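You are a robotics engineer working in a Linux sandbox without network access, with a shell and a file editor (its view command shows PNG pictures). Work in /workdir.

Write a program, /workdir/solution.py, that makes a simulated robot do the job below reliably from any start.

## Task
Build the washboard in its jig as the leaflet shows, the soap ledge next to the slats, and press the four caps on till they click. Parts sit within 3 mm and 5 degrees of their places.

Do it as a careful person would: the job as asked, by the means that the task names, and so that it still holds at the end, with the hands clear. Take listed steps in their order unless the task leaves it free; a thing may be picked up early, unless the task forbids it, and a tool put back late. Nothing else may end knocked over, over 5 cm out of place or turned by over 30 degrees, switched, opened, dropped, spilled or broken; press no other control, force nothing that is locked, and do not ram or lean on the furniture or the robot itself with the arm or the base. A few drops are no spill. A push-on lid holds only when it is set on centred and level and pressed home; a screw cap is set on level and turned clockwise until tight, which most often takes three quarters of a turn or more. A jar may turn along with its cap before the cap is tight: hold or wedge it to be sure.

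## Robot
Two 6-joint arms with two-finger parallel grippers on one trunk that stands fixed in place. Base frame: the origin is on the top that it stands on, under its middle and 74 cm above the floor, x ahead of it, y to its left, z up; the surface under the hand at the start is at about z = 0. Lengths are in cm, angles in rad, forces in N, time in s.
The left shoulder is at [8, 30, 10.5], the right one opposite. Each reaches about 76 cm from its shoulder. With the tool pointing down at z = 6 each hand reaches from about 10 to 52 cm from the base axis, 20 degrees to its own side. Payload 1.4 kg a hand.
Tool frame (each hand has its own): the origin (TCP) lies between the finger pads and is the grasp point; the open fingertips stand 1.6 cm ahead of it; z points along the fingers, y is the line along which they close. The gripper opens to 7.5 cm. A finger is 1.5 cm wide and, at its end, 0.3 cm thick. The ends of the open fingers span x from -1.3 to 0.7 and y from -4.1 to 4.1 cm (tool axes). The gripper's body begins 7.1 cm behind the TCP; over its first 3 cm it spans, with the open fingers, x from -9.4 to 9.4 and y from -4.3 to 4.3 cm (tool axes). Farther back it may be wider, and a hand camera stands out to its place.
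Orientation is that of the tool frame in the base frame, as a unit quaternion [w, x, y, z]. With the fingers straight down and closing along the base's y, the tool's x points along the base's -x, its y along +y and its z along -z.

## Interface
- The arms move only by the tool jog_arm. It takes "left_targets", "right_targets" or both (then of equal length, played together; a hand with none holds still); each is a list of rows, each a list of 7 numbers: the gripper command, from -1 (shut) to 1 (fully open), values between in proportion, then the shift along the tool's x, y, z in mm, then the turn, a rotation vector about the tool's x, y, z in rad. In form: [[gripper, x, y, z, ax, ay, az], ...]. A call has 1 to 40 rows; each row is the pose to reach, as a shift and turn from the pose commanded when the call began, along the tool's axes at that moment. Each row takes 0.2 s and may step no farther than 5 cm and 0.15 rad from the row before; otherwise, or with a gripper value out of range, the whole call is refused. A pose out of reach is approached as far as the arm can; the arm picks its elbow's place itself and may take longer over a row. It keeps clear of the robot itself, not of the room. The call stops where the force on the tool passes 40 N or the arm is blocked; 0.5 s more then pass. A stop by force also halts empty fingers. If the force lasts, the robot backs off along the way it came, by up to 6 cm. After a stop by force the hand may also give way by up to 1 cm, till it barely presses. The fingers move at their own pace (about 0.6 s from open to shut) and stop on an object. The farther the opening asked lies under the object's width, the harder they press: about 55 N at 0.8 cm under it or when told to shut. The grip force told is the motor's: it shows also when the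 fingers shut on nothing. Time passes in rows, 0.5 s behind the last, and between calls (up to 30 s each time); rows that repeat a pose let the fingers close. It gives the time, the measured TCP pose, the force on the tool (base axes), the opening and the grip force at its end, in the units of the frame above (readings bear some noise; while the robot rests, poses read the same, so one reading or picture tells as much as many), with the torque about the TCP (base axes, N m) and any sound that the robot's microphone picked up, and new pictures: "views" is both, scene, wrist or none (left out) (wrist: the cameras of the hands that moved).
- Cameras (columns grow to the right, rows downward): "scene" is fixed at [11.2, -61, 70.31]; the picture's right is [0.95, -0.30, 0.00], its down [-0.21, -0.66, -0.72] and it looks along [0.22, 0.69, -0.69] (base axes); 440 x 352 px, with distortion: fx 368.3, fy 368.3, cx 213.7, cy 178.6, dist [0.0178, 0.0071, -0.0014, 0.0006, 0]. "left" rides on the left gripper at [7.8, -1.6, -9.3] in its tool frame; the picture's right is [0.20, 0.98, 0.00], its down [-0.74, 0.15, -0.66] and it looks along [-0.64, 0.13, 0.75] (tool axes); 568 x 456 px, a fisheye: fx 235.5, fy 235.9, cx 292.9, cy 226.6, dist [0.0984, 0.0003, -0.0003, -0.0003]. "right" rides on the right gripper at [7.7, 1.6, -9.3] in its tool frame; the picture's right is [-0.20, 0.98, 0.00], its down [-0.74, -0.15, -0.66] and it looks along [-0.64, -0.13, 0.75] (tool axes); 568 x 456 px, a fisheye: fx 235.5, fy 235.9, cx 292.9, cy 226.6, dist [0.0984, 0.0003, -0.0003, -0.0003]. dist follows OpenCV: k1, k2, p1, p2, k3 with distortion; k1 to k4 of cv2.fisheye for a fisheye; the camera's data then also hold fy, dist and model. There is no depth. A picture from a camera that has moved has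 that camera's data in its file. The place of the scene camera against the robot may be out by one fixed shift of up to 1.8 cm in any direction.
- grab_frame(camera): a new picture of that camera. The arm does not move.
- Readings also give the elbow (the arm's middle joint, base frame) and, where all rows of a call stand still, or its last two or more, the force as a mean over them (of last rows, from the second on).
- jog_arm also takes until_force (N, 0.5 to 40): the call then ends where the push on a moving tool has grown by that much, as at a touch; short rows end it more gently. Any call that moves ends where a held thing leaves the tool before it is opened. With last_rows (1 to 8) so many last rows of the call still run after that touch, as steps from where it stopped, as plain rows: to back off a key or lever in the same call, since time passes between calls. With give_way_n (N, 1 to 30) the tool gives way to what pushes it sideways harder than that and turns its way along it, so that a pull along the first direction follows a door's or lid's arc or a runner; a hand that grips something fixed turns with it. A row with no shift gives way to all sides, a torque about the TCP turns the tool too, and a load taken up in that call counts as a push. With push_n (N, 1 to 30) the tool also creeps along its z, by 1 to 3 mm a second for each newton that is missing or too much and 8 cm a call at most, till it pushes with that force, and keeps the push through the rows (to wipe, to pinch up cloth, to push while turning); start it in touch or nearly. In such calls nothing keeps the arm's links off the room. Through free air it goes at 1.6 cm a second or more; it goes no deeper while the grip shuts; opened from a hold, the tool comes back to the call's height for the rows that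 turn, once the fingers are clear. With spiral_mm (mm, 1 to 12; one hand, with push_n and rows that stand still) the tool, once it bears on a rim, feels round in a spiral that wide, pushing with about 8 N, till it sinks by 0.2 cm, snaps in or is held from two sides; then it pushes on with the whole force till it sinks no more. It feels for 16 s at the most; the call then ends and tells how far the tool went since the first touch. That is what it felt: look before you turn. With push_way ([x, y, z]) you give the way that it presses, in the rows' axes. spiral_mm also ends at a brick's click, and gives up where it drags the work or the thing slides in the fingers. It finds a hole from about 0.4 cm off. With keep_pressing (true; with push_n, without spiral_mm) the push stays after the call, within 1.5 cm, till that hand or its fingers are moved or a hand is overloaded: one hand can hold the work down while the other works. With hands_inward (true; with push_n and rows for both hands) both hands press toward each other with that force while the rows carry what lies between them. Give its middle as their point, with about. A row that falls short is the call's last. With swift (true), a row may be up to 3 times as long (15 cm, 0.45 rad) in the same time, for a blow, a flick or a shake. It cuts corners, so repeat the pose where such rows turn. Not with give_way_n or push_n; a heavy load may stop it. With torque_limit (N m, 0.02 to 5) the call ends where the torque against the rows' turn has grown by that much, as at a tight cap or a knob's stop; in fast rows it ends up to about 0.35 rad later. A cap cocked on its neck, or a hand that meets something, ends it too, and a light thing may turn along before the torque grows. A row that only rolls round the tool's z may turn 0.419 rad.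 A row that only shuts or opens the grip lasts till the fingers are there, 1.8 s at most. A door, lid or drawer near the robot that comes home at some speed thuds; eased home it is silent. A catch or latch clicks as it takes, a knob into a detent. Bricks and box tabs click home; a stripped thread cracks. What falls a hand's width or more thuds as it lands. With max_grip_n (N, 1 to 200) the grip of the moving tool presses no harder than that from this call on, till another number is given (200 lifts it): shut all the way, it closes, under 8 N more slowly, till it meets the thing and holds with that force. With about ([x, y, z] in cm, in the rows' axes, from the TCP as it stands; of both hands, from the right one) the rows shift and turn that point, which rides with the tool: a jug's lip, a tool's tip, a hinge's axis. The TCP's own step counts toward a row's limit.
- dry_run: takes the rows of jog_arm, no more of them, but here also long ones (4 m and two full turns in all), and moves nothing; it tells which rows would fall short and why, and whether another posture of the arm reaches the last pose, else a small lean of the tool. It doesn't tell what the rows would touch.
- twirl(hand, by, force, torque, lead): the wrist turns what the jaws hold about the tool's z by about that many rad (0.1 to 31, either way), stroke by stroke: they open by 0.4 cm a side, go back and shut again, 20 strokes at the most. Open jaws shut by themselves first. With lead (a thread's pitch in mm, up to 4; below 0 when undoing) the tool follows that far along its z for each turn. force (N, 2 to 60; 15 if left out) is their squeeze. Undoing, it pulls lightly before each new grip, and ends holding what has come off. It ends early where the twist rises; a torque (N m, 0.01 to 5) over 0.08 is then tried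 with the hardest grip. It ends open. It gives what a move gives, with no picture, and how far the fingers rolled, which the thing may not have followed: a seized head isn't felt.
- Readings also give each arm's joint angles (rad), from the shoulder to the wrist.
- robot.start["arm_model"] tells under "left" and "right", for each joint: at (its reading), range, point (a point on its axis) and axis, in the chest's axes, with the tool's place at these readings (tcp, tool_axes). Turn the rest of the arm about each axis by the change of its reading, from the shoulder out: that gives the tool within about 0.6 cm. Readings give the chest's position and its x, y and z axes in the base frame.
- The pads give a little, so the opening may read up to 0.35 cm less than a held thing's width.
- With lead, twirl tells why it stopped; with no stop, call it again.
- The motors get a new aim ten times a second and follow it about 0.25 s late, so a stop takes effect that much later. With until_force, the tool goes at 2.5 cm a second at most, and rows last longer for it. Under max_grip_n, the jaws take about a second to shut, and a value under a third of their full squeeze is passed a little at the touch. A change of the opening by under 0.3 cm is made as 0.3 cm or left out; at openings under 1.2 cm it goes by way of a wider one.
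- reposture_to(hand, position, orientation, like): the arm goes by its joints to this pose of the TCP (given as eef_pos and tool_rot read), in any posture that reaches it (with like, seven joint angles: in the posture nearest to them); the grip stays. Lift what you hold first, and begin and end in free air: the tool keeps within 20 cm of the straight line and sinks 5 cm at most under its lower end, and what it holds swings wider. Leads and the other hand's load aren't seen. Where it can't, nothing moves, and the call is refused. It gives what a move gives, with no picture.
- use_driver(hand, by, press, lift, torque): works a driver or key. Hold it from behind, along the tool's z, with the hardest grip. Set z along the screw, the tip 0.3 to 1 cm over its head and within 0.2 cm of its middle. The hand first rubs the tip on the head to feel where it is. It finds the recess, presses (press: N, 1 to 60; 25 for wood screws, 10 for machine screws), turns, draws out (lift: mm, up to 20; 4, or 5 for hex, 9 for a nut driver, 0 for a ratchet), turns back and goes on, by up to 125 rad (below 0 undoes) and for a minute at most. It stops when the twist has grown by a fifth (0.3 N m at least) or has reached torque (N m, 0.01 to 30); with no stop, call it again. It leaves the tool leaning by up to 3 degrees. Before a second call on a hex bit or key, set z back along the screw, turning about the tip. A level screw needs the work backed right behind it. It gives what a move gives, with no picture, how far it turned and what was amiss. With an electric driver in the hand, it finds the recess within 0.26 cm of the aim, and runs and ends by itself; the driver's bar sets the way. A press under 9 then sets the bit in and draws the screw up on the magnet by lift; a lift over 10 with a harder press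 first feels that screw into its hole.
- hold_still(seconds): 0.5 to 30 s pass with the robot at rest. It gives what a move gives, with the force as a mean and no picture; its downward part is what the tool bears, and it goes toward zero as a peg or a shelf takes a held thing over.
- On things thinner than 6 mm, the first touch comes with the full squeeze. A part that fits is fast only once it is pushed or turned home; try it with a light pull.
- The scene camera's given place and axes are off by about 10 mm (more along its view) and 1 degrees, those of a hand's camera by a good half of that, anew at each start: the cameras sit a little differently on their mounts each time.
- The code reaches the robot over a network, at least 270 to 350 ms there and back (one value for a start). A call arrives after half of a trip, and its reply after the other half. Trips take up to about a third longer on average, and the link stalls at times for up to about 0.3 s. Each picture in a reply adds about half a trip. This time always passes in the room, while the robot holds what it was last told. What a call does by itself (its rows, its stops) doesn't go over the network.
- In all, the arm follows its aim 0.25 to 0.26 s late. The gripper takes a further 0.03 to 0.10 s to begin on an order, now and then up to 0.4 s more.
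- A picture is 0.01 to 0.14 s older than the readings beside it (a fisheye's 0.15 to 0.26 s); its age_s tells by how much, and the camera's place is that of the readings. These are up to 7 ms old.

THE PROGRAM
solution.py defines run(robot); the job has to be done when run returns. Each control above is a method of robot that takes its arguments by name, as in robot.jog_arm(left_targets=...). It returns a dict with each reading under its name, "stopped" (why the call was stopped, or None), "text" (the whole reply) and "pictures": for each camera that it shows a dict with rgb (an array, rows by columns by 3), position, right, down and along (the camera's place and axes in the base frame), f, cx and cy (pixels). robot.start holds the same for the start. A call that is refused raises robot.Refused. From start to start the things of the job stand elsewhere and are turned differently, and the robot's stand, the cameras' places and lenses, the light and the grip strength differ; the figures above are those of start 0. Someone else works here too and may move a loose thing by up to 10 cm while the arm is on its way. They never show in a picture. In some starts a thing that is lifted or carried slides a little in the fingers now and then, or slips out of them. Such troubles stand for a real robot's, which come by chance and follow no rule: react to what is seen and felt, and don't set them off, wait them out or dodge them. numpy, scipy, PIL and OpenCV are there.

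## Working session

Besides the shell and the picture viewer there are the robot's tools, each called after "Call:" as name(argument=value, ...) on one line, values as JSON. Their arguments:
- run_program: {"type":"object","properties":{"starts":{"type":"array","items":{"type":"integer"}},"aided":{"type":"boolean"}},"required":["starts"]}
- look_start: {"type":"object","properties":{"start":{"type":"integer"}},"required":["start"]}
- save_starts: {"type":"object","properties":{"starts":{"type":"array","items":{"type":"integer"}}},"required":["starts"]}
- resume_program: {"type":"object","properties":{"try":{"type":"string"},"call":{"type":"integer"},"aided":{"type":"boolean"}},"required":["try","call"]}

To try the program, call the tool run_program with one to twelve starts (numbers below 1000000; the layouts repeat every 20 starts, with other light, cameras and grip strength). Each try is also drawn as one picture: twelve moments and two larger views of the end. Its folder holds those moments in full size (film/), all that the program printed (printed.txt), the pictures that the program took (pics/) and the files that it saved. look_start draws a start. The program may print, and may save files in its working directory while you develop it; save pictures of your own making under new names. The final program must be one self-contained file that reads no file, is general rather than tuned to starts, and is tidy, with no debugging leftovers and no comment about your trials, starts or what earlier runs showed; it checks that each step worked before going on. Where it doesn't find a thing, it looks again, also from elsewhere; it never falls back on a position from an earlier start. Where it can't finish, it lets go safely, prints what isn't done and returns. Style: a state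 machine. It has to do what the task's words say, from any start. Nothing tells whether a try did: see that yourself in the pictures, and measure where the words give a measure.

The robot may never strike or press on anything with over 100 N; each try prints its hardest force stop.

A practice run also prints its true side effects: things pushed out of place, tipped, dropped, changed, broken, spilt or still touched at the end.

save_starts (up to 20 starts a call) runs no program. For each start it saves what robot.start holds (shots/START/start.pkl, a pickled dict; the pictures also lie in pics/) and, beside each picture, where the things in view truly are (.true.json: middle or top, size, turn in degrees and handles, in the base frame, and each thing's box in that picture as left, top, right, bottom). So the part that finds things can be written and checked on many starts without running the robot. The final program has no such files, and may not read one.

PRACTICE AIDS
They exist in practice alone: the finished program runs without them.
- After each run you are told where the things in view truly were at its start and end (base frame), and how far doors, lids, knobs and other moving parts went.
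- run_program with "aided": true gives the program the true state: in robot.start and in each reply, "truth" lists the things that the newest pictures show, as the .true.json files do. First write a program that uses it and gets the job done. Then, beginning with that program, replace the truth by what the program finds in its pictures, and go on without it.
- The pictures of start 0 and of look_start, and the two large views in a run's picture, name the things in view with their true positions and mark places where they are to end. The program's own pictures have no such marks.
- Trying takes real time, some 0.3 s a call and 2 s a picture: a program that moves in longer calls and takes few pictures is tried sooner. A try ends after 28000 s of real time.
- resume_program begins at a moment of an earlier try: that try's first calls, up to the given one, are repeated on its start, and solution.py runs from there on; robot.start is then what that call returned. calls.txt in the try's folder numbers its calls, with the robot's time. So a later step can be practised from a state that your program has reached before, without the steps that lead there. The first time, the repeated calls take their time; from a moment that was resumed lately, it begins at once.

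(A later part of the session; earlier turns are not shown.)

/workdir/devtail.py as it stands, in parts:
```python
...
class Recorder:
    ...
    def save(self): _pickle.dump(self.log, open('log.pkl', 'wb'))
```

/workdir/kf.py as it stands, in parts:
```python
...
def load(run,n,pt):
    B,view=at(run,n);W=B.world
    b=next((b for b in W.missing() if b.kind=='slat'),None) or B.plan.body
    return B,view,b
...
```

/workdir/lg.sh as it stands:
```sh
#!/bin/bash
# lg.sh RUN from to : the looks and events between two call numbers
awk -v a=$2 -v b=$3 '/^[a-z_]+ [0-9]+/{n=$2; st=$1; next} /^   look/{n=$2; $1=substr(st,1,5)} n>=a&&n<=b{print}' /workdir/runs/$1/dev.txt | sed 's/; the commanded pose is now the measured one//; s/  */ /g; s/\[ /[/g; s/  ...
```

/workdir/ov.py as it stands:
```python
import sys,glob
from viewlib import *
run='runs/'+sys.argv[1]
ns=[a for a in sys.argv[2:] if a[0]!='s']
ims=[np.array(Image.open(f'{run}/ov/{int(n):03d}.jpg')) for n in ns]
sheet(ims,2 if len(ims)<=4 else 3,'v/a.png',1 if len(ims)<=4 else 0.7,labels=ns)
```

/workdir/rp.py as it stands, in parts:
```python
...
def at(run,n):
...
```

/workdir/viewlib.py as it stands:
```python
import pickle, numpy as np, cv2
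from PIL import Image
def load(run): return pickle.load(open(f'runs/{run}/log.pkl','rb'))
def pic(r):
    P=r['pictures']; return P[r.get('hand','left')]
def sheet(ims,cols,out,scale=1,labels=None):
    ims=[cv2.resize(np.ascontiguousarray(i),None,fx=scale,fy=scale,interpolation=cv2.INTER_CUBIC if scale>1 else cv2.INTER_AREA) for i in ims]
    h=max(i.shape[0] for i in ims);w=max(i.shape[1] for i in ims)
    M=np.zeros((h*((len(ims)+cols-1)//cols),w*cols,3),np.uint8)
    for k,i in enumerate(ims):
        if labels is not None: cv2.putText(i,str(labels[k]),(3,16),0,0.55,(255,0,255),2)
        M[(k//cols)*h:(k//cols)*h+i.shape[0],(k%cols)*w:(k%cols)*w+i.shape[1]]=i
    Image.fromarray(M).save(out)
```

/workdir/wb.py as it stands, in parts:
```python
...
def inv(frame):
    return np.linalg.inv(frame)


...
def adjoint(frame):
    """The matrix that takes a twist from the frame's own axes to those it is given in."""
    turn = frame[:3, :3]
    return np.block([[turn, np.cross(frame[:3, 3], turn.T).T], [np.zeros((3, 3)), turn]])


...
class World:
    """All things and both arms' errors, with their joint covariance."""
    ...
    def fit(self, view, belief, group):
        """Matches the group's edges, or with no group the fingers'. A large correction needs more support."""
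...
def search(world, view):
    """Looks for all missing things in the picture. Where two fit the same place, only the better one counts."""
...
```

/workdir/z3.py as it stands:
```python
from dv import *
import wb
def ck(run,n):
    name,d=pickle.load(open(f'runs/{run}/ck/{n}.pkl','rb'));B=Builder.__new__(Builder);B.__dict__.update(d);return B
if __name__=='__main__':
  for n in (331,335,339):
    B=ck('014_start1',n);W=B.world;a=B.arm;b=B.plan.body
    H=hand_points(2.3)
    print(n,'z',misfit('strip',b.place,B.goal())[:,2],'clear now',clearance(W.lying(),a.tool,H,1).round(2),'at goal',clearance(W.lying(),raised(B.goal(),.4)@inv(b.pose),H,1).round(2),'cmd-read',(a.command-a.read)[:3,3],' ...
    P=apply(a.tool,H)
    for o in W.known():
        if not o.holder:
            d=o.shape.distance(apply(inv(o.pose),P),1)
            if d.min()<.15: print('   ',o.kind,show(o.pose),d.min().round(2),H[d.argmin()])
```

View /workdir/v/a.png

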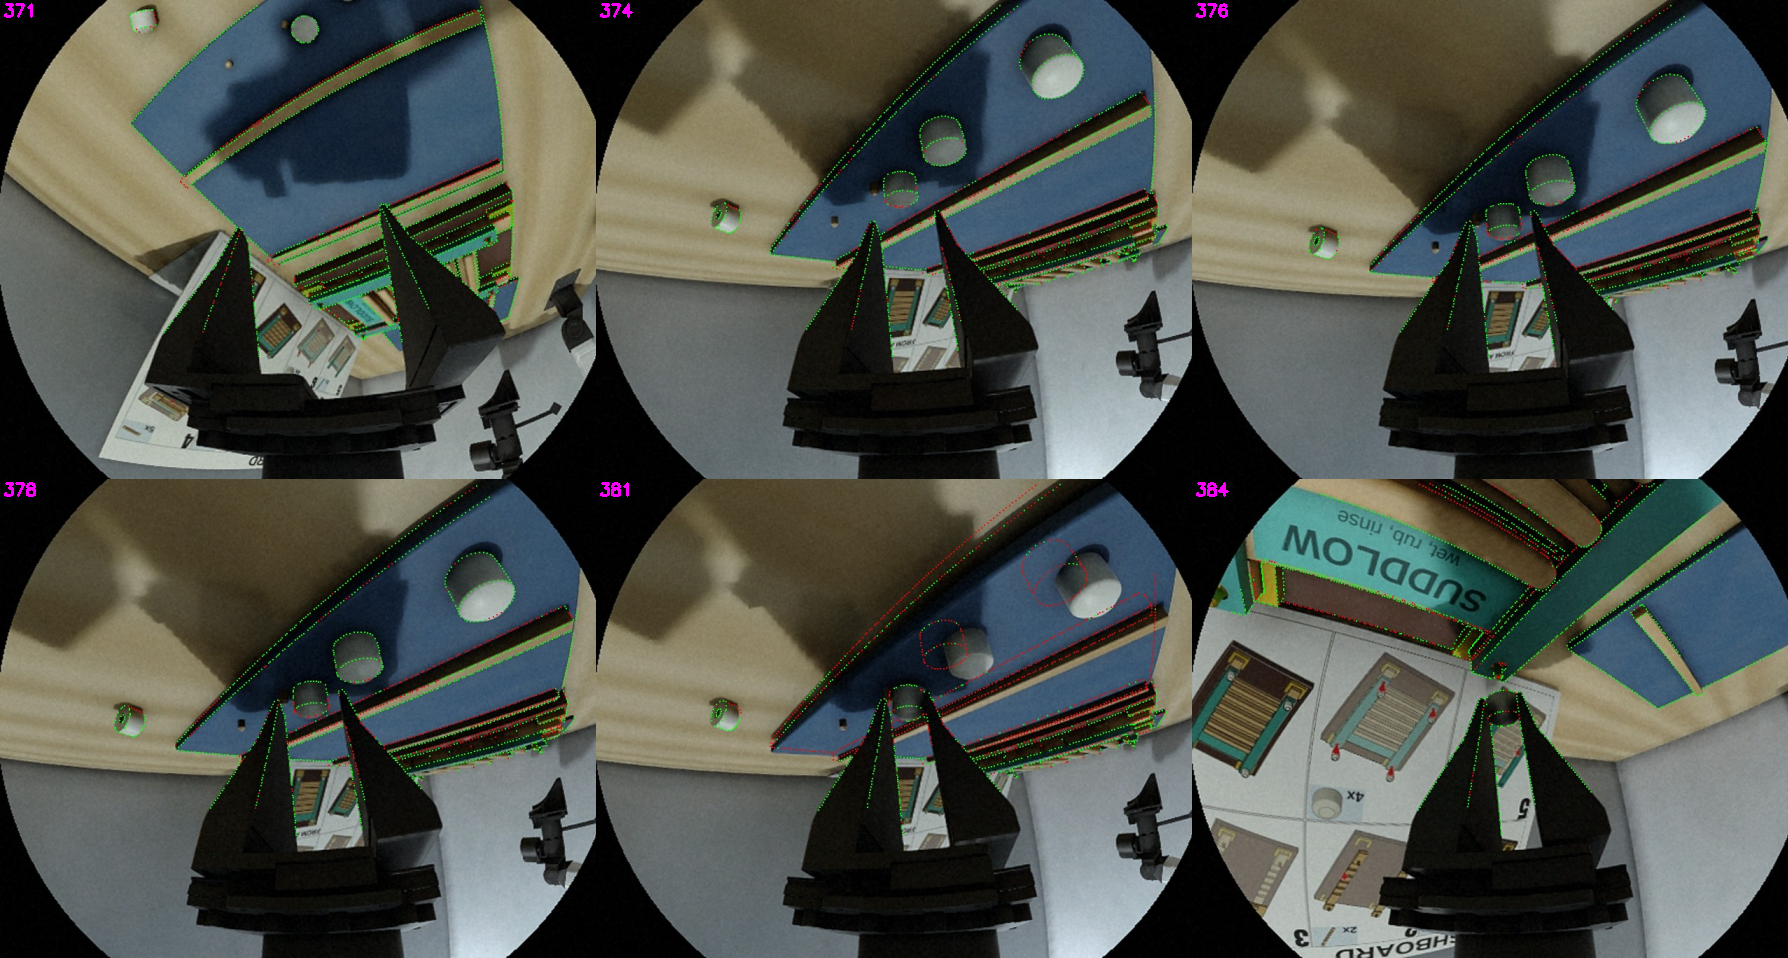

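```bash
cd /workdir && cat > q14.py <<'EOF'
import pickle,glob,re,numpy as np,collections,sys
out=collections.defaultdict(list)
for d in sorted(glob.glob('runs/04[56]_*')):
    L=pickle.load(open(d+'/log.pkl','rb'));kind=None
    lines=open(d+'/dev.txt').read().split('\n')
    for i,l in enumerate(lines):
        if l.startswith('=='): kind=[k for k in('stile','name','slat','strip','cap') if k in l][0];arm=re.search(r'(left|right) (seat|relay|tip)',l);pur=arm.group(2);arm=arm.group(1)
        m=re.match(r'grip (\d+)',l)
        if m:
            n=int(m.group(1))
            ws=[L[k][2][arm+'_width'] for k in (n+1,n+2)]
            out[kind+(' tip' if pur=='tip' else '')].append((ws[0],ws[1],d[5:],n))
for k,v in out.items():
    w=np.array([x[0] for x in v]);print(k,len(w),np.percentile(w,[0,5,25,50,75,95,100]).round(2),sorted(v)[-3:],sorted(v)[:2])
EOF
python q14.py; python - <<'EOF'
import pickle,numpy as np,cv2
from PIL import Image
L=pickle.load(open('/workdir/runs/046_start81/log.pkl','rb'))
ims=[]
for n in (374,378,381):
    im=L[n][2]['pictures']['right']['rgb'].astype(float)
    c=im[150:250,200:350];c=np.clip((c/255)**0.5*330,0,255).astype(np.uint8)
    ims.append(cv2.resize(c,None,fx=4,fy=4,interpolation=cv2.INTER_CUBIC))
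Image.fromarray(np.hstack(ims)).save('/workdir/v/a.png')
EOF
```

```text
stile 51 [2.29 2.3  2.31 2.31 2.32 2.33 2.35] [(2.33, 2.33, '046_start82', 31), (2.34, 2.34, '045_start67', 23), (2.35, 2.35, '045_start69', 36)] [(2.29, 2.29, '045_start76', 27), (2.29, 2.29, '045_start76', 70)]
name 20 [1.08 1.1  1.12 1.12 1.12 1.13 1.13] [(1.13, 1.13, '045_start72', 93), (1.13, 1.13, '046_start69', 102), (1.13, 1.13, '046_start82', 141)] [(1.08, 1.08, '045_start71', 71), (1.1, 1.1, '046_start83', 95)]
slat 105 [1.08 1.08 1.09 1.1  1.1  1.1  1.13] [(1.11, 1.1, '045_start67', 134), (1.12, 1.12, '046_start80', 163), (1.13, 1.1, '046_start82', 223)] [(1.08, 1.08, '045_start71', 98), (1.08, 1.08, '045_start71', 120)]
strip 51 [2.25 2.26 2.27 2.28 2.29 2.29 2.3 ] [(2.29, 2.29, '046_start80', 364), (2.3, 2.3, '045_start68', 290), (2.3, 2.3, '046_start78', 313)] [(2.25, 2.25, '046_start81', 305), (2.26, 2.26, '045_start71', 217)]
cap 92 [1.61 1.62 1.64 1.65 1.67 1.68 2.  ] [(1.69, 1.69, '046_start80', 482), (1.73, 1.73, '046_start82', 555), (2.0, 2.0, '046_start81', 378)] [(1.61, 1.61, '045_start73', 424), (1.62, 1.62, '045_start56', 298)]
cap tip 3 [1.64 1.64 1.64 1.64 1.66 1.68 1.68] [(1.64, 1.64, '046_start81', 444), (1.64, 1.64, '046_start81', 505), (1.68, 1.68, '046_start81', 417)] [(1.64, 1.64, '046_start81', 444), (1.64, 1.64, '046_start81', 505)]
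```

View /workdir/v/a.png

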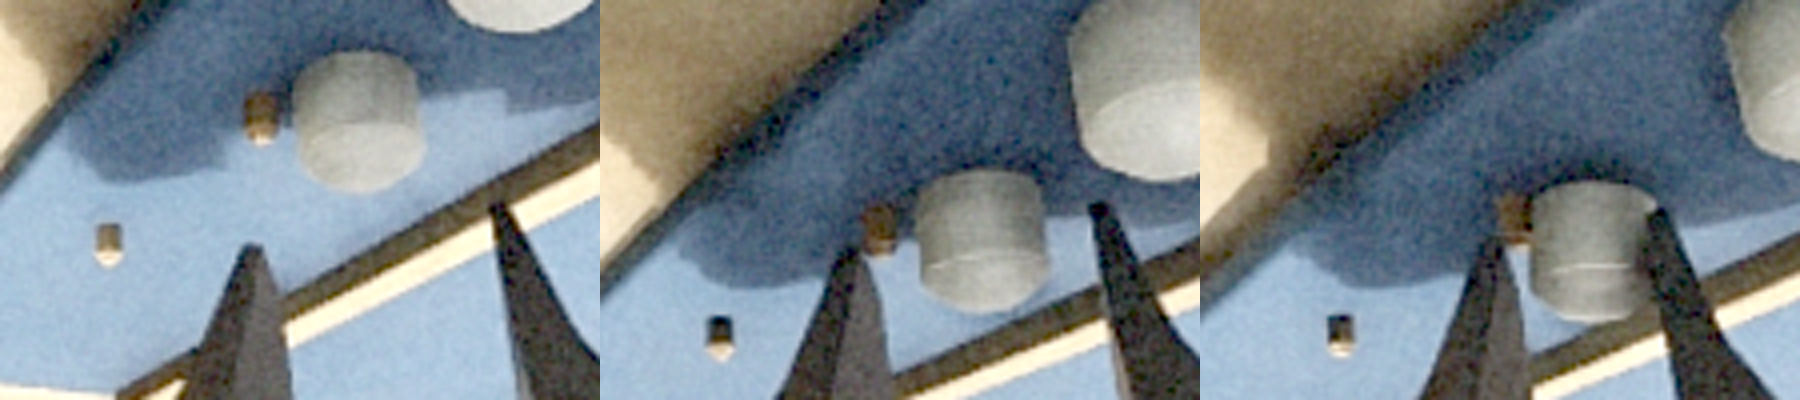

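```bash
cd /workdir && awk '/^[a-z_]+ [0-9]+/{n=$2} /LOSE|found|RECONS|TROUBLE|==/{print n, $0}' runs/046_start75/dev.txt | sed 's/  */ /g' | cut -c1-110 | sed -n 17,50p; W=150 ./lg.sh 046_start82 545 625
```

```text
16 found cap [ 34.8 -24.8 4.2 0. -0. -30. ] n4 s0.70
20 LOSE slat board [ 38.5 -23.1 0. 0. -0. -1.1] n105 s0.20
22 found slat board [ 38.5 -23.1 -0. -0. 0. -1.1] n268 s0.72
27 found strip [33.1 36. 1.1 -0. 3.2 10.4] n172 s0.74
32 found name board [ 49.5 -20.2 3.4 11.3 10.8 -86. ] n318 s0.64
37 == the right stile left seat at [37. 31.5 1.6 -1.1 -0.2 10.7] cost 0.9 grip [-6.3 -0. 1.9 0. -8. -0. ] t 13
46 LOSE name board [ 49.5 -20.2 3.4 11.6 10.4 -86.4] n49 s0.21
76 LOSE cap [ 35. -24.8 4.2 -0. 0. -29.9] n26 s0.24
76 found cap [ 42.5 -33.1 1.5 -0. -0. 0.2] n20 s0.76
77 LOSE slat [ 48.1 -12.9 2. 0.3 3.2 -74.4] n111 s0.24
77 found name board [ 50.2 -20.3 1.5 4. -0.6 -91.2] n201 s0.85
81 LOSE cap [ 48.7 -10.1 3.9 -3.3 90. 127.9] n24 s0.13
81 found slat [ 25.8 -17.1 1.8 -30. 3.4 -92.5] n85 s0.62
81 found cap [ 39. -31.9 1.5 0. -0. -0. ] n19 s0.87
83 == the left stile left seat at [34. 20.5 1.6 0.2 -0.1 12. ] cost 0.8 grip [-6.3 0. 1.9 -0. -8. -0. ] t 264.
122 == the name board right seat at [ 50.1 -20.3 1.6 1.1 -0.2 -91.1] cost 1.5 grip [ 2.1 -2. 2.7 0. -24. 180. 
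155 == slat 1 right seat at [ 34.9 -20. 1.6 -0.9 0. -91.2] cost 1.0 grip [ 1.8 0. 2.7 0. -16. 180. ] t 475.6
187 == slat 2 right seat at [ 39.4 -20.1 1.6 0.6 0. -91.2] cost 0.8 grip [ 1.8 -0. 2.7 -0. -16. 180. ] t 557.7
217 == slat 3 right seat at [ 43.8 -20.2 1.6 0.3 0.1 -91.1] cost 0.7 grip [ 1.6 -0. 2.7 -0. -8. 180. ] t 637.1
245 == slat 4 right seat at [ 30.5 -19.9 1.6 0.3 0.2 -91.3] cost 0.7 grip [ 1.6 -0. 2.7 0. -8. 180. ] t 709.7
275 == slat 5 right seat at [ 26.2 -17.2 1.7 -3.2 1.2 -91.8] cost 0.7 grip [ 1.6 0. 2.7 -0. -8. 180. ] t 790.1
275 RECONSIDER slat [ 26.1 -19.3 1.7 -0.4 0.1 -91.3] n187 s0.69
277 == slat 5 right seat at [ 26.1 -19.3 1.7 -0.4 0.1 -91.3] cost 0.8 grip [ 1.6 -0. 2.7 0. -8. 180. ] t 795.1
310 == the right strip left seat at [38.3 26.2 1.5 0.5 0.1 10.5] cost 1.4 grip [ -4.6 0. 2. -0. -24. 0. ] t 88
344 == the left strip left seat at [33.1 36. 1.4 0.1 0.3 10.4] cost 2.0 grip [ -4.6 -0. 2. 0. -24. -0. ] t 970
382 == the far left cap right relay at [ 27.4 -32.7 1.5 -0. 0. 0.1] cost 1.0 grip [ 0.1 0. 1.2 -0. 0. -0. ] t 
406 == the far left cap left seat at [21.1 -1. 0.6 -0.1 0.2 -0.5] cost 1.6 grip [ -0.6 0. 1.3 -0. -24. -0. ] t
437 == the near left cap right seat at [ 42.4 -33. 1.5 0. -0. 0.1] cost 0.8 grip [ -0.2 -0.2 1.3 0. -16. 45. ]
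465 == the far right cap right seat at [ 38.9 -31.9 1.5 -0.1 0.1 1.8] cost 1.3 grip [ -0.4 -0.4 1.3 0. -24. 45
494 == the near right cap right seat at [ 33.5 -32.2 1.5 0.1 0.2 0.1] cost 0.6 grip [-0.1 -0.1 1.3 0. -8. 45. 
523 TROUBLE The washboard is built.
check 546 r cap n47 s.49 off [.39 -.27 .75 -.76 -1.07 .01] j81 s.78
== the far right cap right seat at [38.5 -43.3 2.3 -.7 -1.6 33.2] cost 1.2 grip [-.3 .2 1.3 0. -16. -30.] t 1533.2
exami 548 r cap n24 s.58 off [4.36 1.64 9.59 6.26 -22.27 86.25] j105 s.79
reach 551 r cap n51 s.55 off [.64 .07 1.93 .2 -.44 .1] j66 s.74
reach 553 r cap n51 s.56 off [-.14 .07 -0. -.02 .34 .09] j45 s.68
reach 555 r cap n53 s.53 off [-.03 .02 -.03 .02 .21 -.22] j42 s.67
carry 558 r cap n35 s.36 off [-26.59 -16.21 -1.82 -.37 -1.14 0.] G [.01 -.01 .03 .1 .18 0.] j51 s.72
carry 560 r cap n33 s.46 off [-.19 .21 2.12 .35 .8 0.] G [-.19 .09 .08 .43 .88 -.02] j181 s.77
align 562 r cap n35 s.48 off [-.07 .06 1.07 .1 -.15 -0.] G [-.19 .09 .08 .43 .88 -.02] j182 s.79
lower 565 r cap n33 s.48 off [.63 -.12 .52 -.47 -1.75 .01] G [-.19 .09 .08 .43 .88 -.02] j189 s.79
align 567 r cap n43 s.43 off [-.04 .04 1.27 -.06 .03 -0.] G [-.44 .29 .32 .43 .88 -.02] j185 s.79
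lower 570 r cap n38 s.52 off [.73 -.51 .28 .2 -.51 -0.] G [-.15 .11 .08 .98 1.85 -.03] j187 s.82
press 586 r cap n31 s.54 off [.25 -.28 .92 2.13 3.83 .07] G [.11 -.05 .01 3.06 5.55 -.04] j184 s.79
 TROUBLE the far right cap, press: the cap did not click
carry 588 r cap n32 s.57 off [11.41 7.13 6.12 .45 .88 0.] G [.35 -.18 .24 1.35 2.6 -.03] j178 s.75
carry 590 r cap n32 s.36 off [-.02 -.12 1.82 .08 -.2 -0.] G [.35 -.18 .24 1.35 2.6 -.03] j144 s.76
align 592 r cap n31 s.35 off [.06 -.12 .73 -.31 -.27 0.] G [.35 -.18 .24 1.35 2.6 -.03] j137 s.78
lower 594 r cap n31 s.35 off [.35 -.26 .73 -.74 -1.19 .01] G [.35 -.18 .24 1.35 2.6 -.03] j139 s.78
check 598 r cap n46 s.33 off [.35 -.26 .73 -.74 -1.19 .01] j193 s.75
== the far right cap right seat at [46.4 -27.1 2.3 -.7 -1.2 29.1] cost .9 grip [-.3 -.2 1.3 -0. -16. 30.] t 1677.3
exami 601 r cap n21 s.84 off [.93 4.06 8.55 2.01 -20.77 -173.69] j263 s.80
reach 605 r cap n45 s.85 off [.73 .18 2.42 -.09 -.51 -.04] j194 s.77
reach 607 r cap n50 s.81 off [-.14 -.13 0. .08 -.69 -.11] j180 s.78
reach 609 r cap n52 s.78 off [.07 -.08 -.06 -.02 -.38 .23] j184 s.78
carry 612 r cap n33 s.74 off [-11.42 -7.11 -2.37 .34 -1.75 -.01] G [-.06 -.03 .04 .19 -.33 0.] j207 s.79
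carry 614 r cap n31 s.58 off [-.09 -.08 2.2 -.18 .09 -0.] G [-.06 -.03 .04 .19 -.33 0.] j252 s.64
align 616 r cap n32 s.59 off [.05 0. 1.32 .03 -.17 -0.] G [-.06 -.03 .04 .19 -.33 0.] j252 s.64
lower 619 r cap n41 s.62 off [.07 .02 .21 .32 -1.49 -0.] G [-.09 -.06 .09 .69 -1.2 -0.] j281 s.67
 !! 622 None snap
```

```bash
cd /workdir && W=150 ./lg.sh 046_start82 516 548; W=120 ./lg.sh 046_start75 0 36; python ov.py 046_start82 530 535 541 548 558 567
```

```text
carry 516 r cap n35 s.62 off [-.04 .05 1.97 -.09 .42 -0.] G [-.08 0. .05 -0. -.01 0.] j123 s.52
align 518 r cap n37 s.63 off [-.09 -.1 1.03 -.03 -.01 0.] G [-.08 0. .05 -0. -.01 0.] j177 s.69
lower 521 r cap n35 s.64 off [-.5 .04 .5 -.27 -1.26 0.] G [-.55 -0. .33 -.03 -.62 -0.] j199 s.69
align 523 r cap n48 s.46 off [-.73 .07 1.17 .3 1.55 0.] G [-.87 .05 .57 -.03 -.62 -0.] j113 s.61
align 525 r cap n51 s.44 off [-.73 .08 1.05 .18 1.87 0.] G [-.87 .05 .57 -.03 -.62 -0.] j130 s.62
lower 528 r cap n51 s.53 off [-.75 .08 .75 .1 1.13 0.] G [-.87 .05 .57 -.03 -.62 -0.] j129 s.66
align 530 r cap n51 s.50 off [-.81 .1 .97 .3 2.16 .01] G [-.91 .05 .61 -.03 -.62 -0.] j119 s.64
align 532 r cap n51 s.51 off [-.8 .1 .97 .26 2.19 0.] G [-.91 .05 .61 -.03 -.62 -0.] j129 s.64
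 TROUBLE the far right cap, align: the part does not get over its seat
carry 534 r cap n42 s.65 off [26.19 17.86 5.4 -.28 4.05 -.01] G [-.28 .05 .24 -.05 1.61 -.01] j119 s.63
carry 536 r cap n41 s.51 off [.54 -.22 1.82 -.43 -.79 0.] G [-.28 .05 .24 -.05 1.61 -.01] j53 s.66
align 538 r cap n40 s.48 off [.29 -.22 .86 -.35 -.49 0.] G [-.28 .05 .24 -.05 1.61 -.01] j48 s.64
align 540 r cap n40 s.45 off [.25 -.19 .84 -.24 -.39 0.] G [-.28 .05 .24 -.05 1.61 -.01] j50 s.67
lower 542 r cap n40 s.48 off [.34 -.34 .84 -1.06 -1.06 .01] G [-.28 .05 .24 -.05 1.61 -.01] j47 s.63
check 546 r cap n47 s.49 off [.39 -.27 .75 -.76 -1.07 .01] j81 s.78
== the far right cap right seat at [38.5 -43.3 2.3 -.7 -1.6 33.2] cost 1.2 grip [-.3 .2 1.3 0. -16. -30.] t 1533.2
exami 548 r cap n24 s.58 off [4.36 1.64 9.59 6.26 -22.27 86.25] j105 s.79
find 3 l
 found jig [39.4 4. 0. -0. 0. 3.9] n460 s.79
surve 5 l
 found stile board [38.1 29.2 0. -0. -0. 11.4] n352 s.67
 found stile [37.6 31.8 1.7 0. 0. 11.5] n246 s.82
 found strip [38.6 26.6 1.6 -2.8 .6 11.3] n187 s.79
 found stile [34.4 20.8 1.6 -1.1 .7 12.9] n276 s.67
surve 9 r
surve 11 r
 found slat board [38.5 -23.1 0. 0. -0. -1.1] n410 s.54
 found name board [50. -20.3 1.6 -.2 .4 -91.1] n193 s.69
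 found slat [39.3 -20.1 1.5 -.2 .1 -91.2] n127 s.82
 found slat [34.8 -20. 1.5 -1. .4 -91.3] n112 s.87
 found slat [43.8 -20.2 1.5 1.1 .1 -91.2] n119 s.83
 found slat [30.3 -19.9 1.4 -1.1 .3 -91.2] n123 s.78
 found cap [33.6 -32.2 1.5 -0. -0. -.1] n21 s.79
 found cap [27.4 -32.7 1.5 -0. 0. -.2] n20 s.85
 LOSE name board [50. -20.4 1.6 -.2 .4 -91.1] n36 s.24
find 16 l
 WEAK j267 s.33
 found slat [47.9 -12.4 2.1 -.3 2.1 -73.9] n36 s.68
 found cap [48.4 -9.9 3.9 156.8 90. -72.8] n7 s.65
find 18 l
 WEAK j331 s.27
 found cap [34.8 -24.8 4.2 0. -0. -30.] n4 s.70
find 20 l
 WEAK j237 s.34
 LOSE slat board [38.5 -23.1 0. 0. -0. -1.1] n105 s.20
find 22 l
 WEAK j348 s.30
find 27 r
 found slat board [38.5 -23.1 -0. -0. 0. -1.1] n268 s.72
find 32 l
 found strip [33.1 36. 1.1 -0. 3.2 10.4] n172 s.74Traceback (most recent call last):
  File "/workdir/ov.py", line 5, in <module>
    ims=[np.array(Image.open(f'{run}/ov/{int(n):03d}.jpg')) for n in ns]
                  ~~~~~~~~~~^^^^^^^^^^^^^^^^^^^^^^^^^^^^^^
    fp = builtins.open(filename, "rb")
FileNotFoundError: [Errno 2] No such file or directory: 'runs/046_start82/ov/535.jpg'
```

```bash
cd /workdir && W=150 ./lg.sh 046_start82 500 516; python ov.py 046_start82 518 521 525 542 548 555
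```

```text
== the far right cap right seat at [38. -43.3 1.5 0. -.6 33.4] cost 1.0 grip [-.3 0. 1.3 -0. -16. 0.] t 1404.0
exami 506 r cap n24 s.88 off [5. 1.63 9.95 3.83 -23.64 56.57] j95 s.78
reach 509 r cap n48 s.78 off [.65 .12 1.91 -.29 .27 .12] j59 s.71
reach 511 r cap n51 s.80 off [.06 .1 -.07 -.08 -.01 .07] j39 s.64
carry 514 r cap n39 s.46 off [-27.32 -15.88 -2.37 .33 -.48 -0.] G [-.08 0. .05 -0. -.01 0.] j51 s.66
carry 516 r cap n35 s.62 off [-.04 .05 1.97 -.09 .42 -0.] G [-.08 0. .05 -0. -.01 0.] j123 s.52
```

View /workdir/v/a.png

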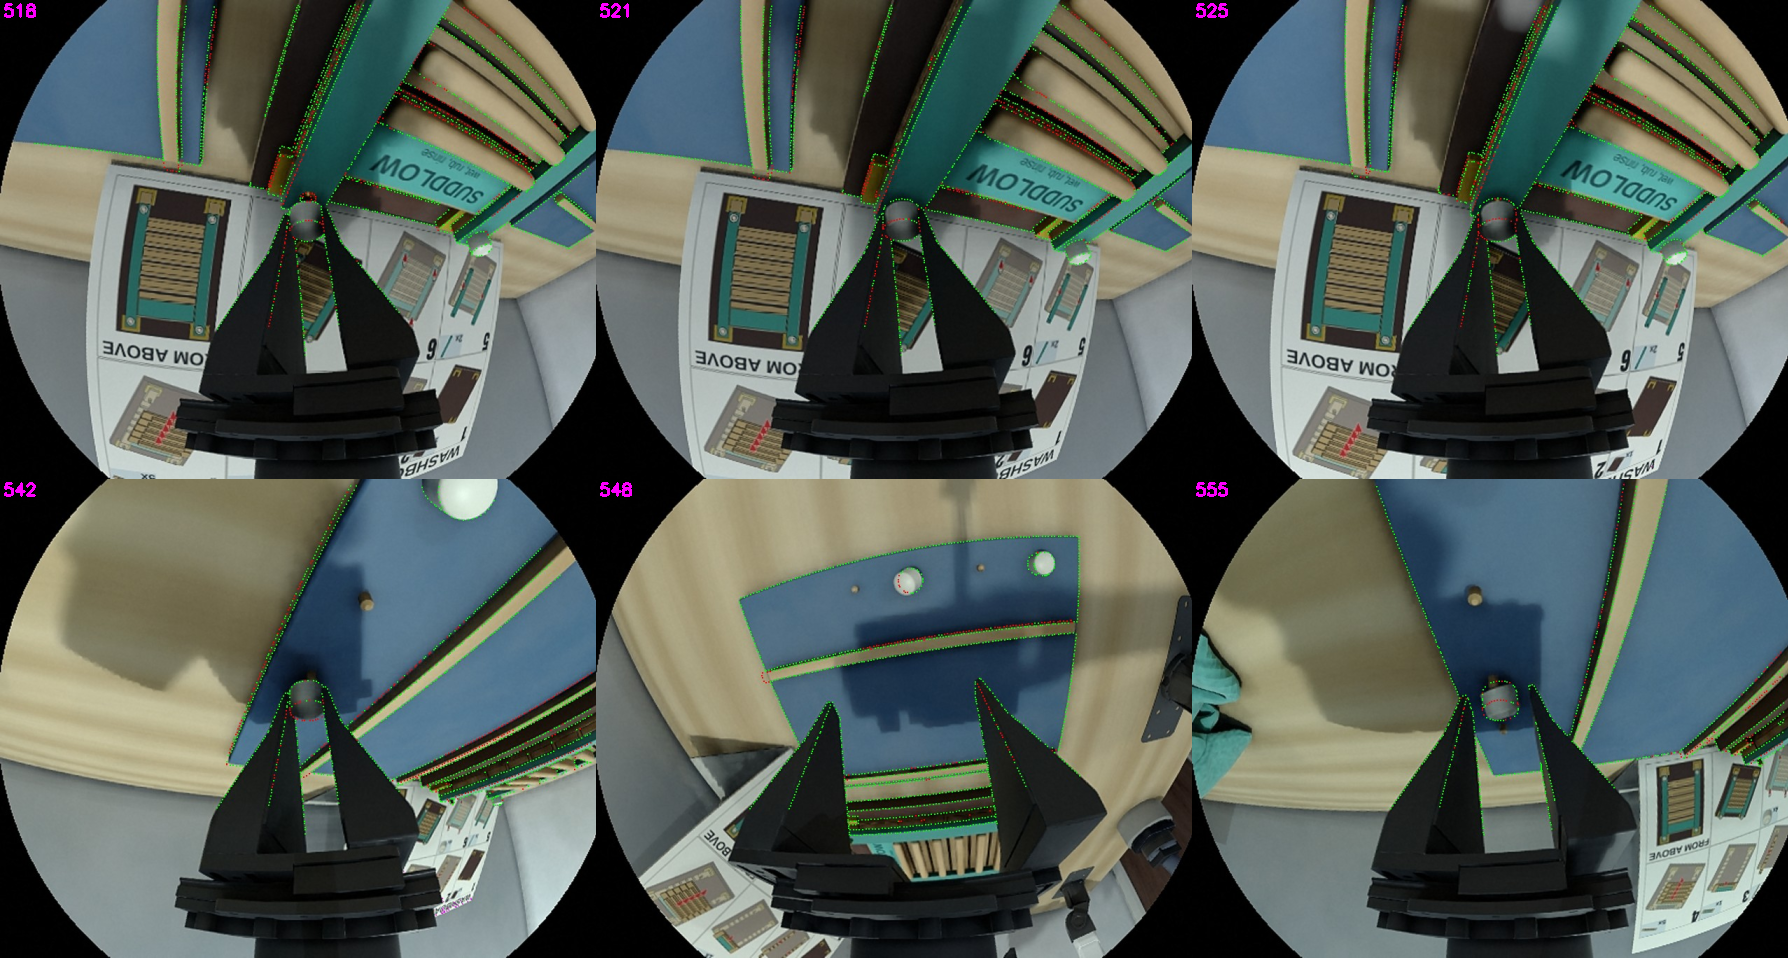

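```bash
cd /workdir && cat > q15.py <<'EOF'
import glob,re,numpy as np
n=0;first=0
for f in sorted(glob.glob('runs/03[4-9]_*/dev.txt')+glob.glob('runs/04[5-9]_*/dev.txt')):
    st='';seq=[];cap=False
    for l in list(open(f))+['== x']:
        m=re.match(r'([a-z_]+) (\d+)',l)
        if m: st=m.group(1)
        if l.startswith('=='):
            if cap and seq:
                n+=1;low=sum(s[0]=='lower' for s in seq);first+=low==1
                big=max(np.abs(s[2][:3]).max() for s in seq)
                if big>0.4 or low>2:
                    o=[];prev=np.zeros(3)
                    for s in seq:
                        if np.abs(s[2][:3]-prev).max()>0.15: o.append('%s@%s s%s %s'%(s[0][0],s[1],s[3],' '.join('%.2f'%x for x in s[2][:3])))
                        elif s[0]=='lower': o.append('L')
                        prev=s[2][:3]
                    print(f.split('/')[1],'lowers',low,' | '.join(o)[:170])
            seq=[];cap='cap' in l and ' seat ' in l
        m=re.match(r'   look (\d+) (.) (\w+) n\d+ s([\d.]+).* G \[([^\]]*)\]',l)
        if m: seq.append((st,m.group(1),np.array(m.group(5).split(),float),m.group(4)))
print(n,first)
EOF
python q15.py | sed 's/0\.\([0-9]\)/.\1/g'; python ov.py 046_start75 3 5 16 18 27 32
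```

```text
034_start46 lowers 3 L | L | L
034_start50 lowers 1 l@350 s.62 -.43 .01 -.46
034_start55 lowers 1 c@391 s.72 -.15 -.14 .23 | l@400 s.61 -.27 -.27 -.41
039_start53 lowers 3 L | L | L
039_start62 lowers 3 L | L | L
039_start66 lowers 4 L | a@400 s.72 .09 .04 .09 | L | L | L
039_start79 lowers 3 L | L | L
045_start73 lowers 4 L | L | l@373 s.68 -.29 -.29 .24 | a@375 s.66 -.01 -.02 -.01 | L
045_start74 lowers 1 l@351 s.62 -.41 .00 -.42
045_start86 lowers 1 l@361 s.62 -.07 -.24 -.53
046_start81 lowers 3 l@476 s.61 -.18 -.29 .34 | a@478 s.60 -.04 -.05 .17 | L | L
046_start82 lowers 3 l@521 s.64 -.55 -.00 .33 | a@523 s.46 -.87 .05 .57 | L | c@534 s.65 -.28 .05 .24 | L
046_start82 lowers 3 c@560 s.46 -.19 .09 .08 | L | a@567 s.43 -.44 .29 .32 | l@570 s.52 -.15 .11 .08 | p@586 s.54 .11 -.05 .01 | c@588 s.57 .35 -.18 .24 | L
197 164
```

View /workdir/v/a.png

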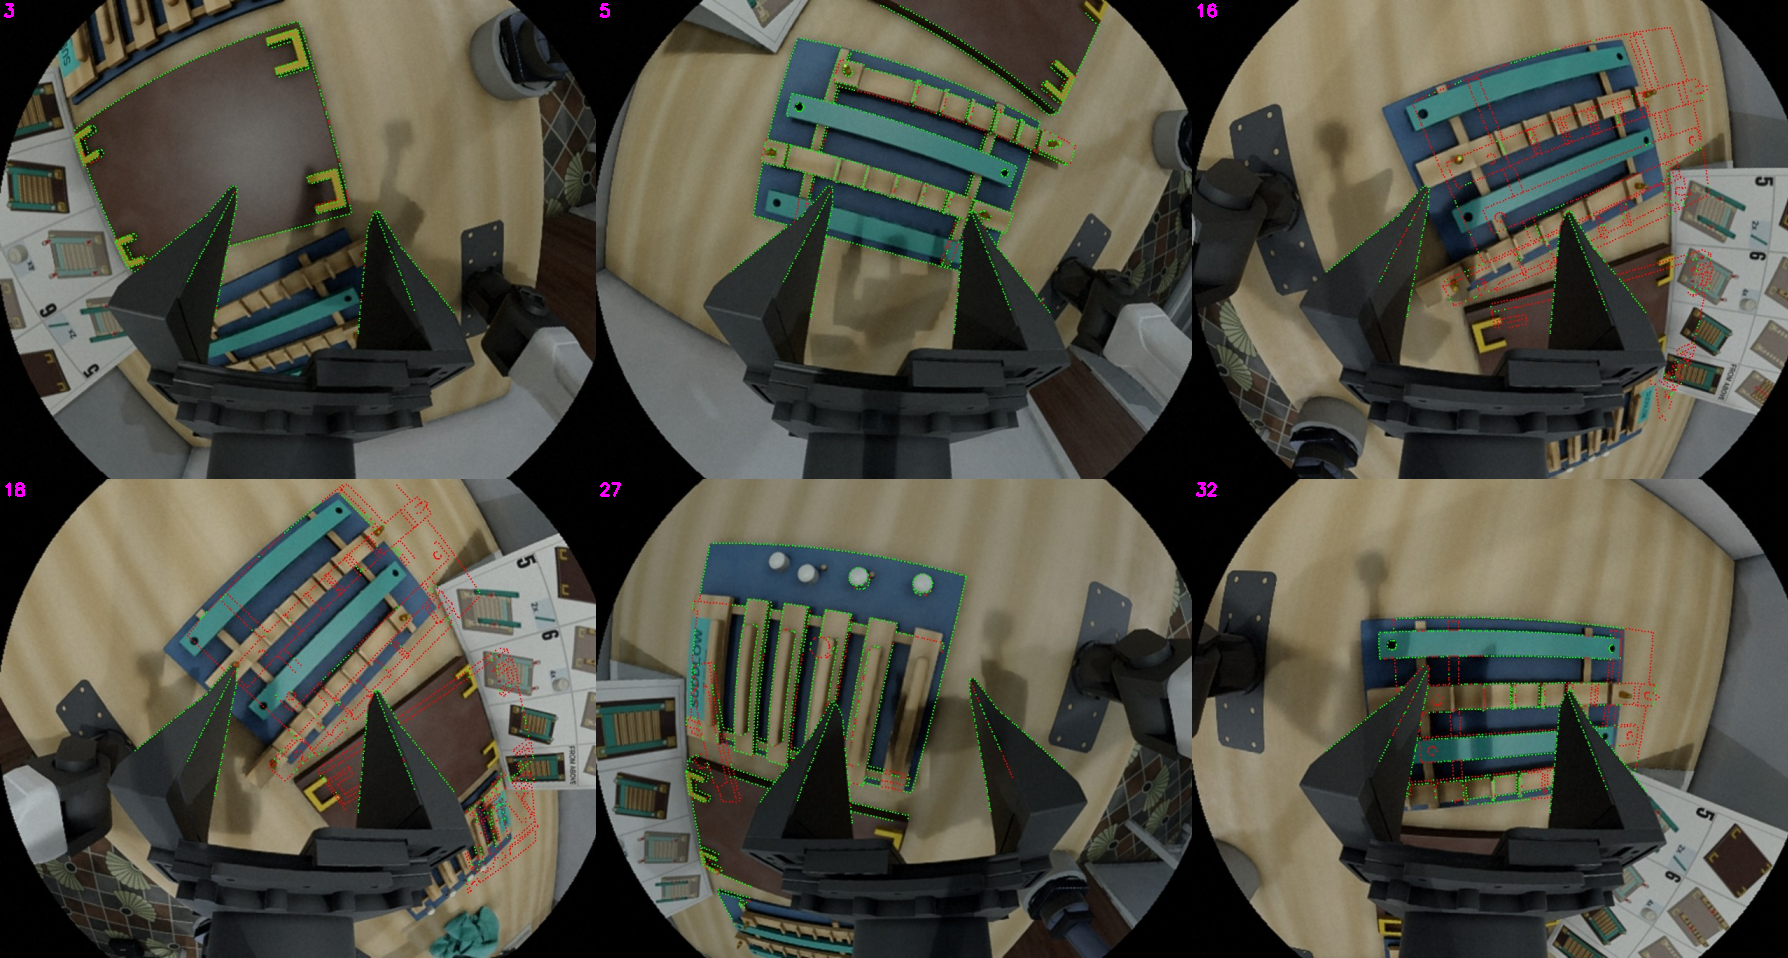

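```bash
cd /workdir && cat rp.py; grep -n "def anneal" -A 32 src/p2.py; grep -n "WIDE_REACH\b.*=\|^WOBBLE\|^ARM_ERRORS" -A1 src/p[23].py; grep -c WEAK runs/03[4-9]_*/dev.txt runs/04[56]_*/dev.txt | grep -v ":0"; grep -c "WEAK jig" runs/03[4-9]_*/dev.txt runs/04[56]_*/dev.txt | grep -v ":0"
```

```text
"""replay helpers: view(run,n) gives the builder and the view of look n, with the world as it was before the search"""
import sys,glob,os
from z3 import *
class R1:
    def __init__(s,r): s.r=r
    def grab_frame(s,camera): return s.r
LOGS={}
def at(run,n):
    if run not in LOGS: LOGS[run]=pickle.load(open(f'runs/{run}/log.pkl','rb'))
    L=LOGS[run];cks=sorted(int(os.path.basename(f)[:-4]) for f in glob.glob(f'runs/{run}/ck/*.pkl'));off=cks[0]
    c=max(c for c in cks if c<n);B=ck(run,c)
    for b in B.world.bodies: b.shape=SHAPES[b.kind];b.__dict__.setdefault('handled',bool(b.holder))
    for m in range(c+1,n):
        if L[m-off][0]!='grab_frame':
            for a in B.world.arms: a.take(L[m-off][2])
    name,kw,r=L[n-off];arm=B.world.arms[kw['camera']=='right'];arm.robot=R1(r)
    return B,B.world.look(arm)
def line(f): return '%s %s news %d s%.2f m%.1f all %d s%.2f m%.1f paints %.2f'%(f.kind,show(f.pose).round(1),f.news.size,f.news.support,f.news.merit,f.match.size,f.match.support,f.match.merit,f.paints)+(' cover %d s%.2f'%(f.covered.size,f.covered.support) if hasattr(f,'covered') else '')
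if __name__=='__main__':
    B,view=at(sys.argv[1],int(sys.argv[2]));W=B.world
    for b in {b.kind:b for b in W.missing()[::-1]}.values():
        for s in sightings(W,view,b):
            t=time.time();fits=trials(W,view,b,[s]);print('sight',b.kind,np.round(s[0],1),round(s[1]*57.3),'%.1fs'%(time.time()-t))
            for f in sorted(fits,key=lambda f:-f.news.merit)[:3]: print('   ',line(f))
171:def anneal(rows, weight, offsets, quality, mean, root, guess, reach):
172-    """Fits a state to edge candidates, from many beginnings and with an ever narrower kernel.
173-
174-    The state's prior has the given mean and the covariance root @ root.T; rows @ state are the samples'
175-    offsets. Returns the new mean and root, and how well each sample is met.
176-    """
177-    spread = rows @ root
178-    size, modes = np.linalg.eigh(spread.T @ spread / len(rows))
179-    strong = np.flatnonzero(size > 1e-5)[-14 if reach > FINE_REACH else 0:]
180-    size, modes = np.sqrt(size[strong]), modes[:, strong]
181-    spread, offsets = spread @ modes, offsets - (rows @ mean)[:, None]
182-    unit = np.eye(len(size))
183-    first = np.linalg.solve(spread.T @ spread + unit, spread.T @ (rows @ (guess - mean)))
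184-    beginnings = np.random.default_rng(0).normal(size=(min(48, int(reach ** 2) // 6), len(size)))
185-    tries = first + np.r_[np.zeros((1, len(size))), beginnings * np.minimum(1, reach / 5 / size)]
186-    for width in np.geomspace(0.4 * reach, max(0.7, reach / 14), 8):
187-        pull = quality * np.exp(-0.5 * ((offsets - (tries @ spread.T)[..., None]) / width) ** 2)
188-        total = pull.sum(2)
189-        trust = weight * total / (total + CLUTTER) / (SAMPLES_PER_CLUE * width ** 2)
190-        aim = (pull * offsets).sum(2) / (total + 1e-12)
191-        information = (spread.T * trust[:, None]) @ spread + unit
192-        tries = np.linalg.solve(information, ((trust * aim) @ spread)[..., None])[..., 0]
193-    total = (quality * np.exp(-0.5 * ((offsets - (tries @ spread.T)[..., None]) / width) ** 2)).sum(2)
194-    best = np.argmax(np.log1p(total / CLUTTER) @ weight / SAMPLES_PER_CLUE - 0.5 * (tries ** 2).sum(1))
195-    shrink = np.linalg.cholesky(np.linalg.inv(information[best])) - unit
196-    return (mean + root @ (modes @ tries[best]), root + root @ modes @ shrink @ modes.T,
197-            total[best] / (total[best] + CLUTTER))
src/p2.py:8:FINE_REACH, WIDE_REACH = 4, 30
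src/p2.py-9-
--
src/p3.py:8:WOBBLE = np.r_[[0.15] * 3, [0.006] * 3]
src/p3.py:9:ARM_ERRORS = np.r_[[0.01] * 6, [0.3] * 3, [0.008] * 3, [0.008] * 4, [0.3] * 3, [0.04] * 3, WOBBLE]
src/p3.py-10-
runs/034_start43/dev.txt:3
runs/034_start46/dev.txt:1
runs/034_start47/dev.txt:5
runs/034_start48/dev.txt:2
runs/034_start49/dev.txt:3
runs/034_start50/dev.txt:1
runs/034_start52/dev.txt:5
runs/034_start55/dev.txt:4
runs/034_start58/dev.txt:3
runs/034_start64/dev.txt:6
runs/038_start57/dev.txt:4
runs/038_start61/dev.txt:6
runs/038_start77/dev.txt:2
runs/038_start79/dev.txt:5
runs/038_start97/dev.txt:5
runs/039_start54/dev.txt:7
runs/039_start56/dev.txt:2
runs/039_start63/dev.txt:1
runs/039_start66/dev.txt:1
runs/045_start56/dev.txt:1
runs/045_start96/dev.txt:1
runs/046_start75/dev.txt:4
runs/046_start78/dev.txt:4
runs/046_start80/dev.txt:1
runs/046_start81/dev.txt:1
runs/046_start82/dev.txt:1
runs/046_start83/dev.txt:1
runs/034_start43/dev.txt:3
runs/034_start46/dev.txt:1
runs/034_start47/dev.txt:5
runs/034_start48/dev.txt:2
runs/034_start49/dev.txt:3
runs/034_start50/dev.txt:1
runs/034_start52/dev.txt:5
runs/034_start55/dev.txt:3
runs/034_start58/dev.txt:3
runs/034_start64/dev.txt:6
runs/038_start57/dev.txt:4
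runs/038_start61/dev.txt:6
runs/038_start77/dev.txt:1
runs/038_start79/dev.txt:5
runs/038_start97/dev.txt:5
runs/039_start54/dev.txt:7
runs/045_start56/dev.txt:1
runs/046_start75/dev.txt:4
runs/046_start83/dev.txt:1
```

```bash
cd /workdir && cat > q16.py <<'EOF'
from rp import *
import wb
def test(run,n):
    rec={}
    orig=wb.World.follow
    def follow(s,view,belief,group,slot,jump,shifts):
        r=orig(s,view,belief,group,slot,jump,shifts)
        if group and 'b' not in rec and slot is not group[0].slot:
            rec['b']=1;f=r[0]
            print(run,n,'still n%d s%.2f sound %s jumped %s'%(f.match.size,f.match.support,f.sound,r[1]))
            arm=view.arm
            J=np.zeros((6,len(s.cov)));J[:,arm.error_slot]=adjoint(inv(arm.eye))@view.basis;J[:,arm.eye_slot]=np.eye(6)
            P=J@belief[1];print('   cam sigma',np.linalg.norm(P,axis=1).round(3))
            for sh in np.r_[np.eye(3)[:2],-np.eye(3)[:2]]*2:
                g=s.fit(view,(belief[0]+np.eye(len(s.cov))[:,slot[:3]]@sh,np.c_[belief[1],np.eye(len(s.cov))[:,slot]@jump]),group)
                print('   ',sh,'s%.2f m%.1f'%(g.match.support,g.match.merit),'cam move',(J@(g.belief[0]-belief[0])).round(2))
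        return r
    wb.World.follow=follow
    try: at(run,n)
    finally: wb.World.follow=orig
for n in sys.argv[2:]: test(sys.argv[1],int(n))
EOF
python q16.py 046_start75 16 18 32; for r in 034_start47 034_start52 034_start64 038_start61 038_start79 039_start54; do echo $r $(awk '/^   look/{n=$2} /WEAK jig/{printf "%s:%s:%s ", n,$3,$4}' runs/$r/dev.txt); done
```

```text
046_start75 16 still n1268 s0.40 sound False jumped True
   cam sigma [0.51 0.55 0.31 0.02 0.03 0.01]
    [2. 0. 0.] s0.62 m95.8 cam move [-0.16  1.71 -0.65  0.06  0.14  0.05]
    [0. 2. 0.] s0.76 m266.6 cam move [-0.38  1.67 -0.61  0.06  0.15  0.05]
    [-2. -0. -0.] s0.39 m-210.0 cam move [-1.73  3.14 -0.82  0.07  0.09  0.03]
    [-0. -2. -0.] s0.32 m-318.8 cam move [-2.1   2.38 -1.64  0.01  0.03  0.01]
046_start75 18 still n1486 s0.38 sound False jumped True
   cam sigma [0.5  0.52 0.29 0.02 0.01 0.01]
    [2. 0. 0.] s0.76 m290.1 cam move [-0.2   1.91 -1.17  0.1   0.12  0.04]
    [0. 2. 0.] s0.76 m292.3 cam move [-0.12  1.93 -1.14  0.1   0.12  0.04]
    [-2. -0. -0.] s0.39 m-246.7 cam move [-0.34  2.21 -1.52  0.04  0.04  0.03]
    [-0. -2. -0.] s0.34 m-317.4 cam move [-1.12  2.79 -1.39  0.03  0.05  0.02]
046_start75 32 still n834 s0.44 sound True jumped False
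   cam sigma [0.48 0.54 0.28 0.02 0.01 0.01]
    [2. 0. 0.] s0.47 m-67.3 cam move [-2.19  0.75 -1.12  0.03  0.09  0.03]
    [0. 2. 0.] s0.72 m123.9 cam move [-0.21  1.65 -0.68  0.06  0.13  0.05]
    [-2. -0. -0.] s0.48 m-63.1 cam move [-2.29  1.07 -1.14  0.04  0.09  0.04]
    [-0. -2. -0.] s0.41 m-114.4 cam move [-3.95  1.12 -1.71  0.05  0.07  0.03]
034_start47 223:n305:s0.44 225:n290:s0.45 227:n267:s0.49 231:n318:s0.46 342:n488:s0.49
034_start52 154:n414:s0.48 416:n218:s0.49 418:n215:s0.45 421:n243:s0.47 447:n527:s0.47
034_start64 100:n483:s0.50 327:n423:s0.47 329:n419:s0.47 332:n424:s0.47 383:n455:s0.49 386:n466:s0.46
038_start61 326:n414:s0.48 328:n417:s0.48 331:n422:s0.48 400:n475:s0.44 402:n490:s0.45 405:n501:s0.48
038_start79 61:n643:s0.50 68:n610:s0.49 73:n636:s0.50 473:n361:s0.49 480:n400:s0.49
039_start54 229:n331:s0.50 231:n344:s0.50 233:n297:s0.46 243:n271:s0.48 245:n265:s0.48 248:n287:s0.49 254:n267:s0.50
```

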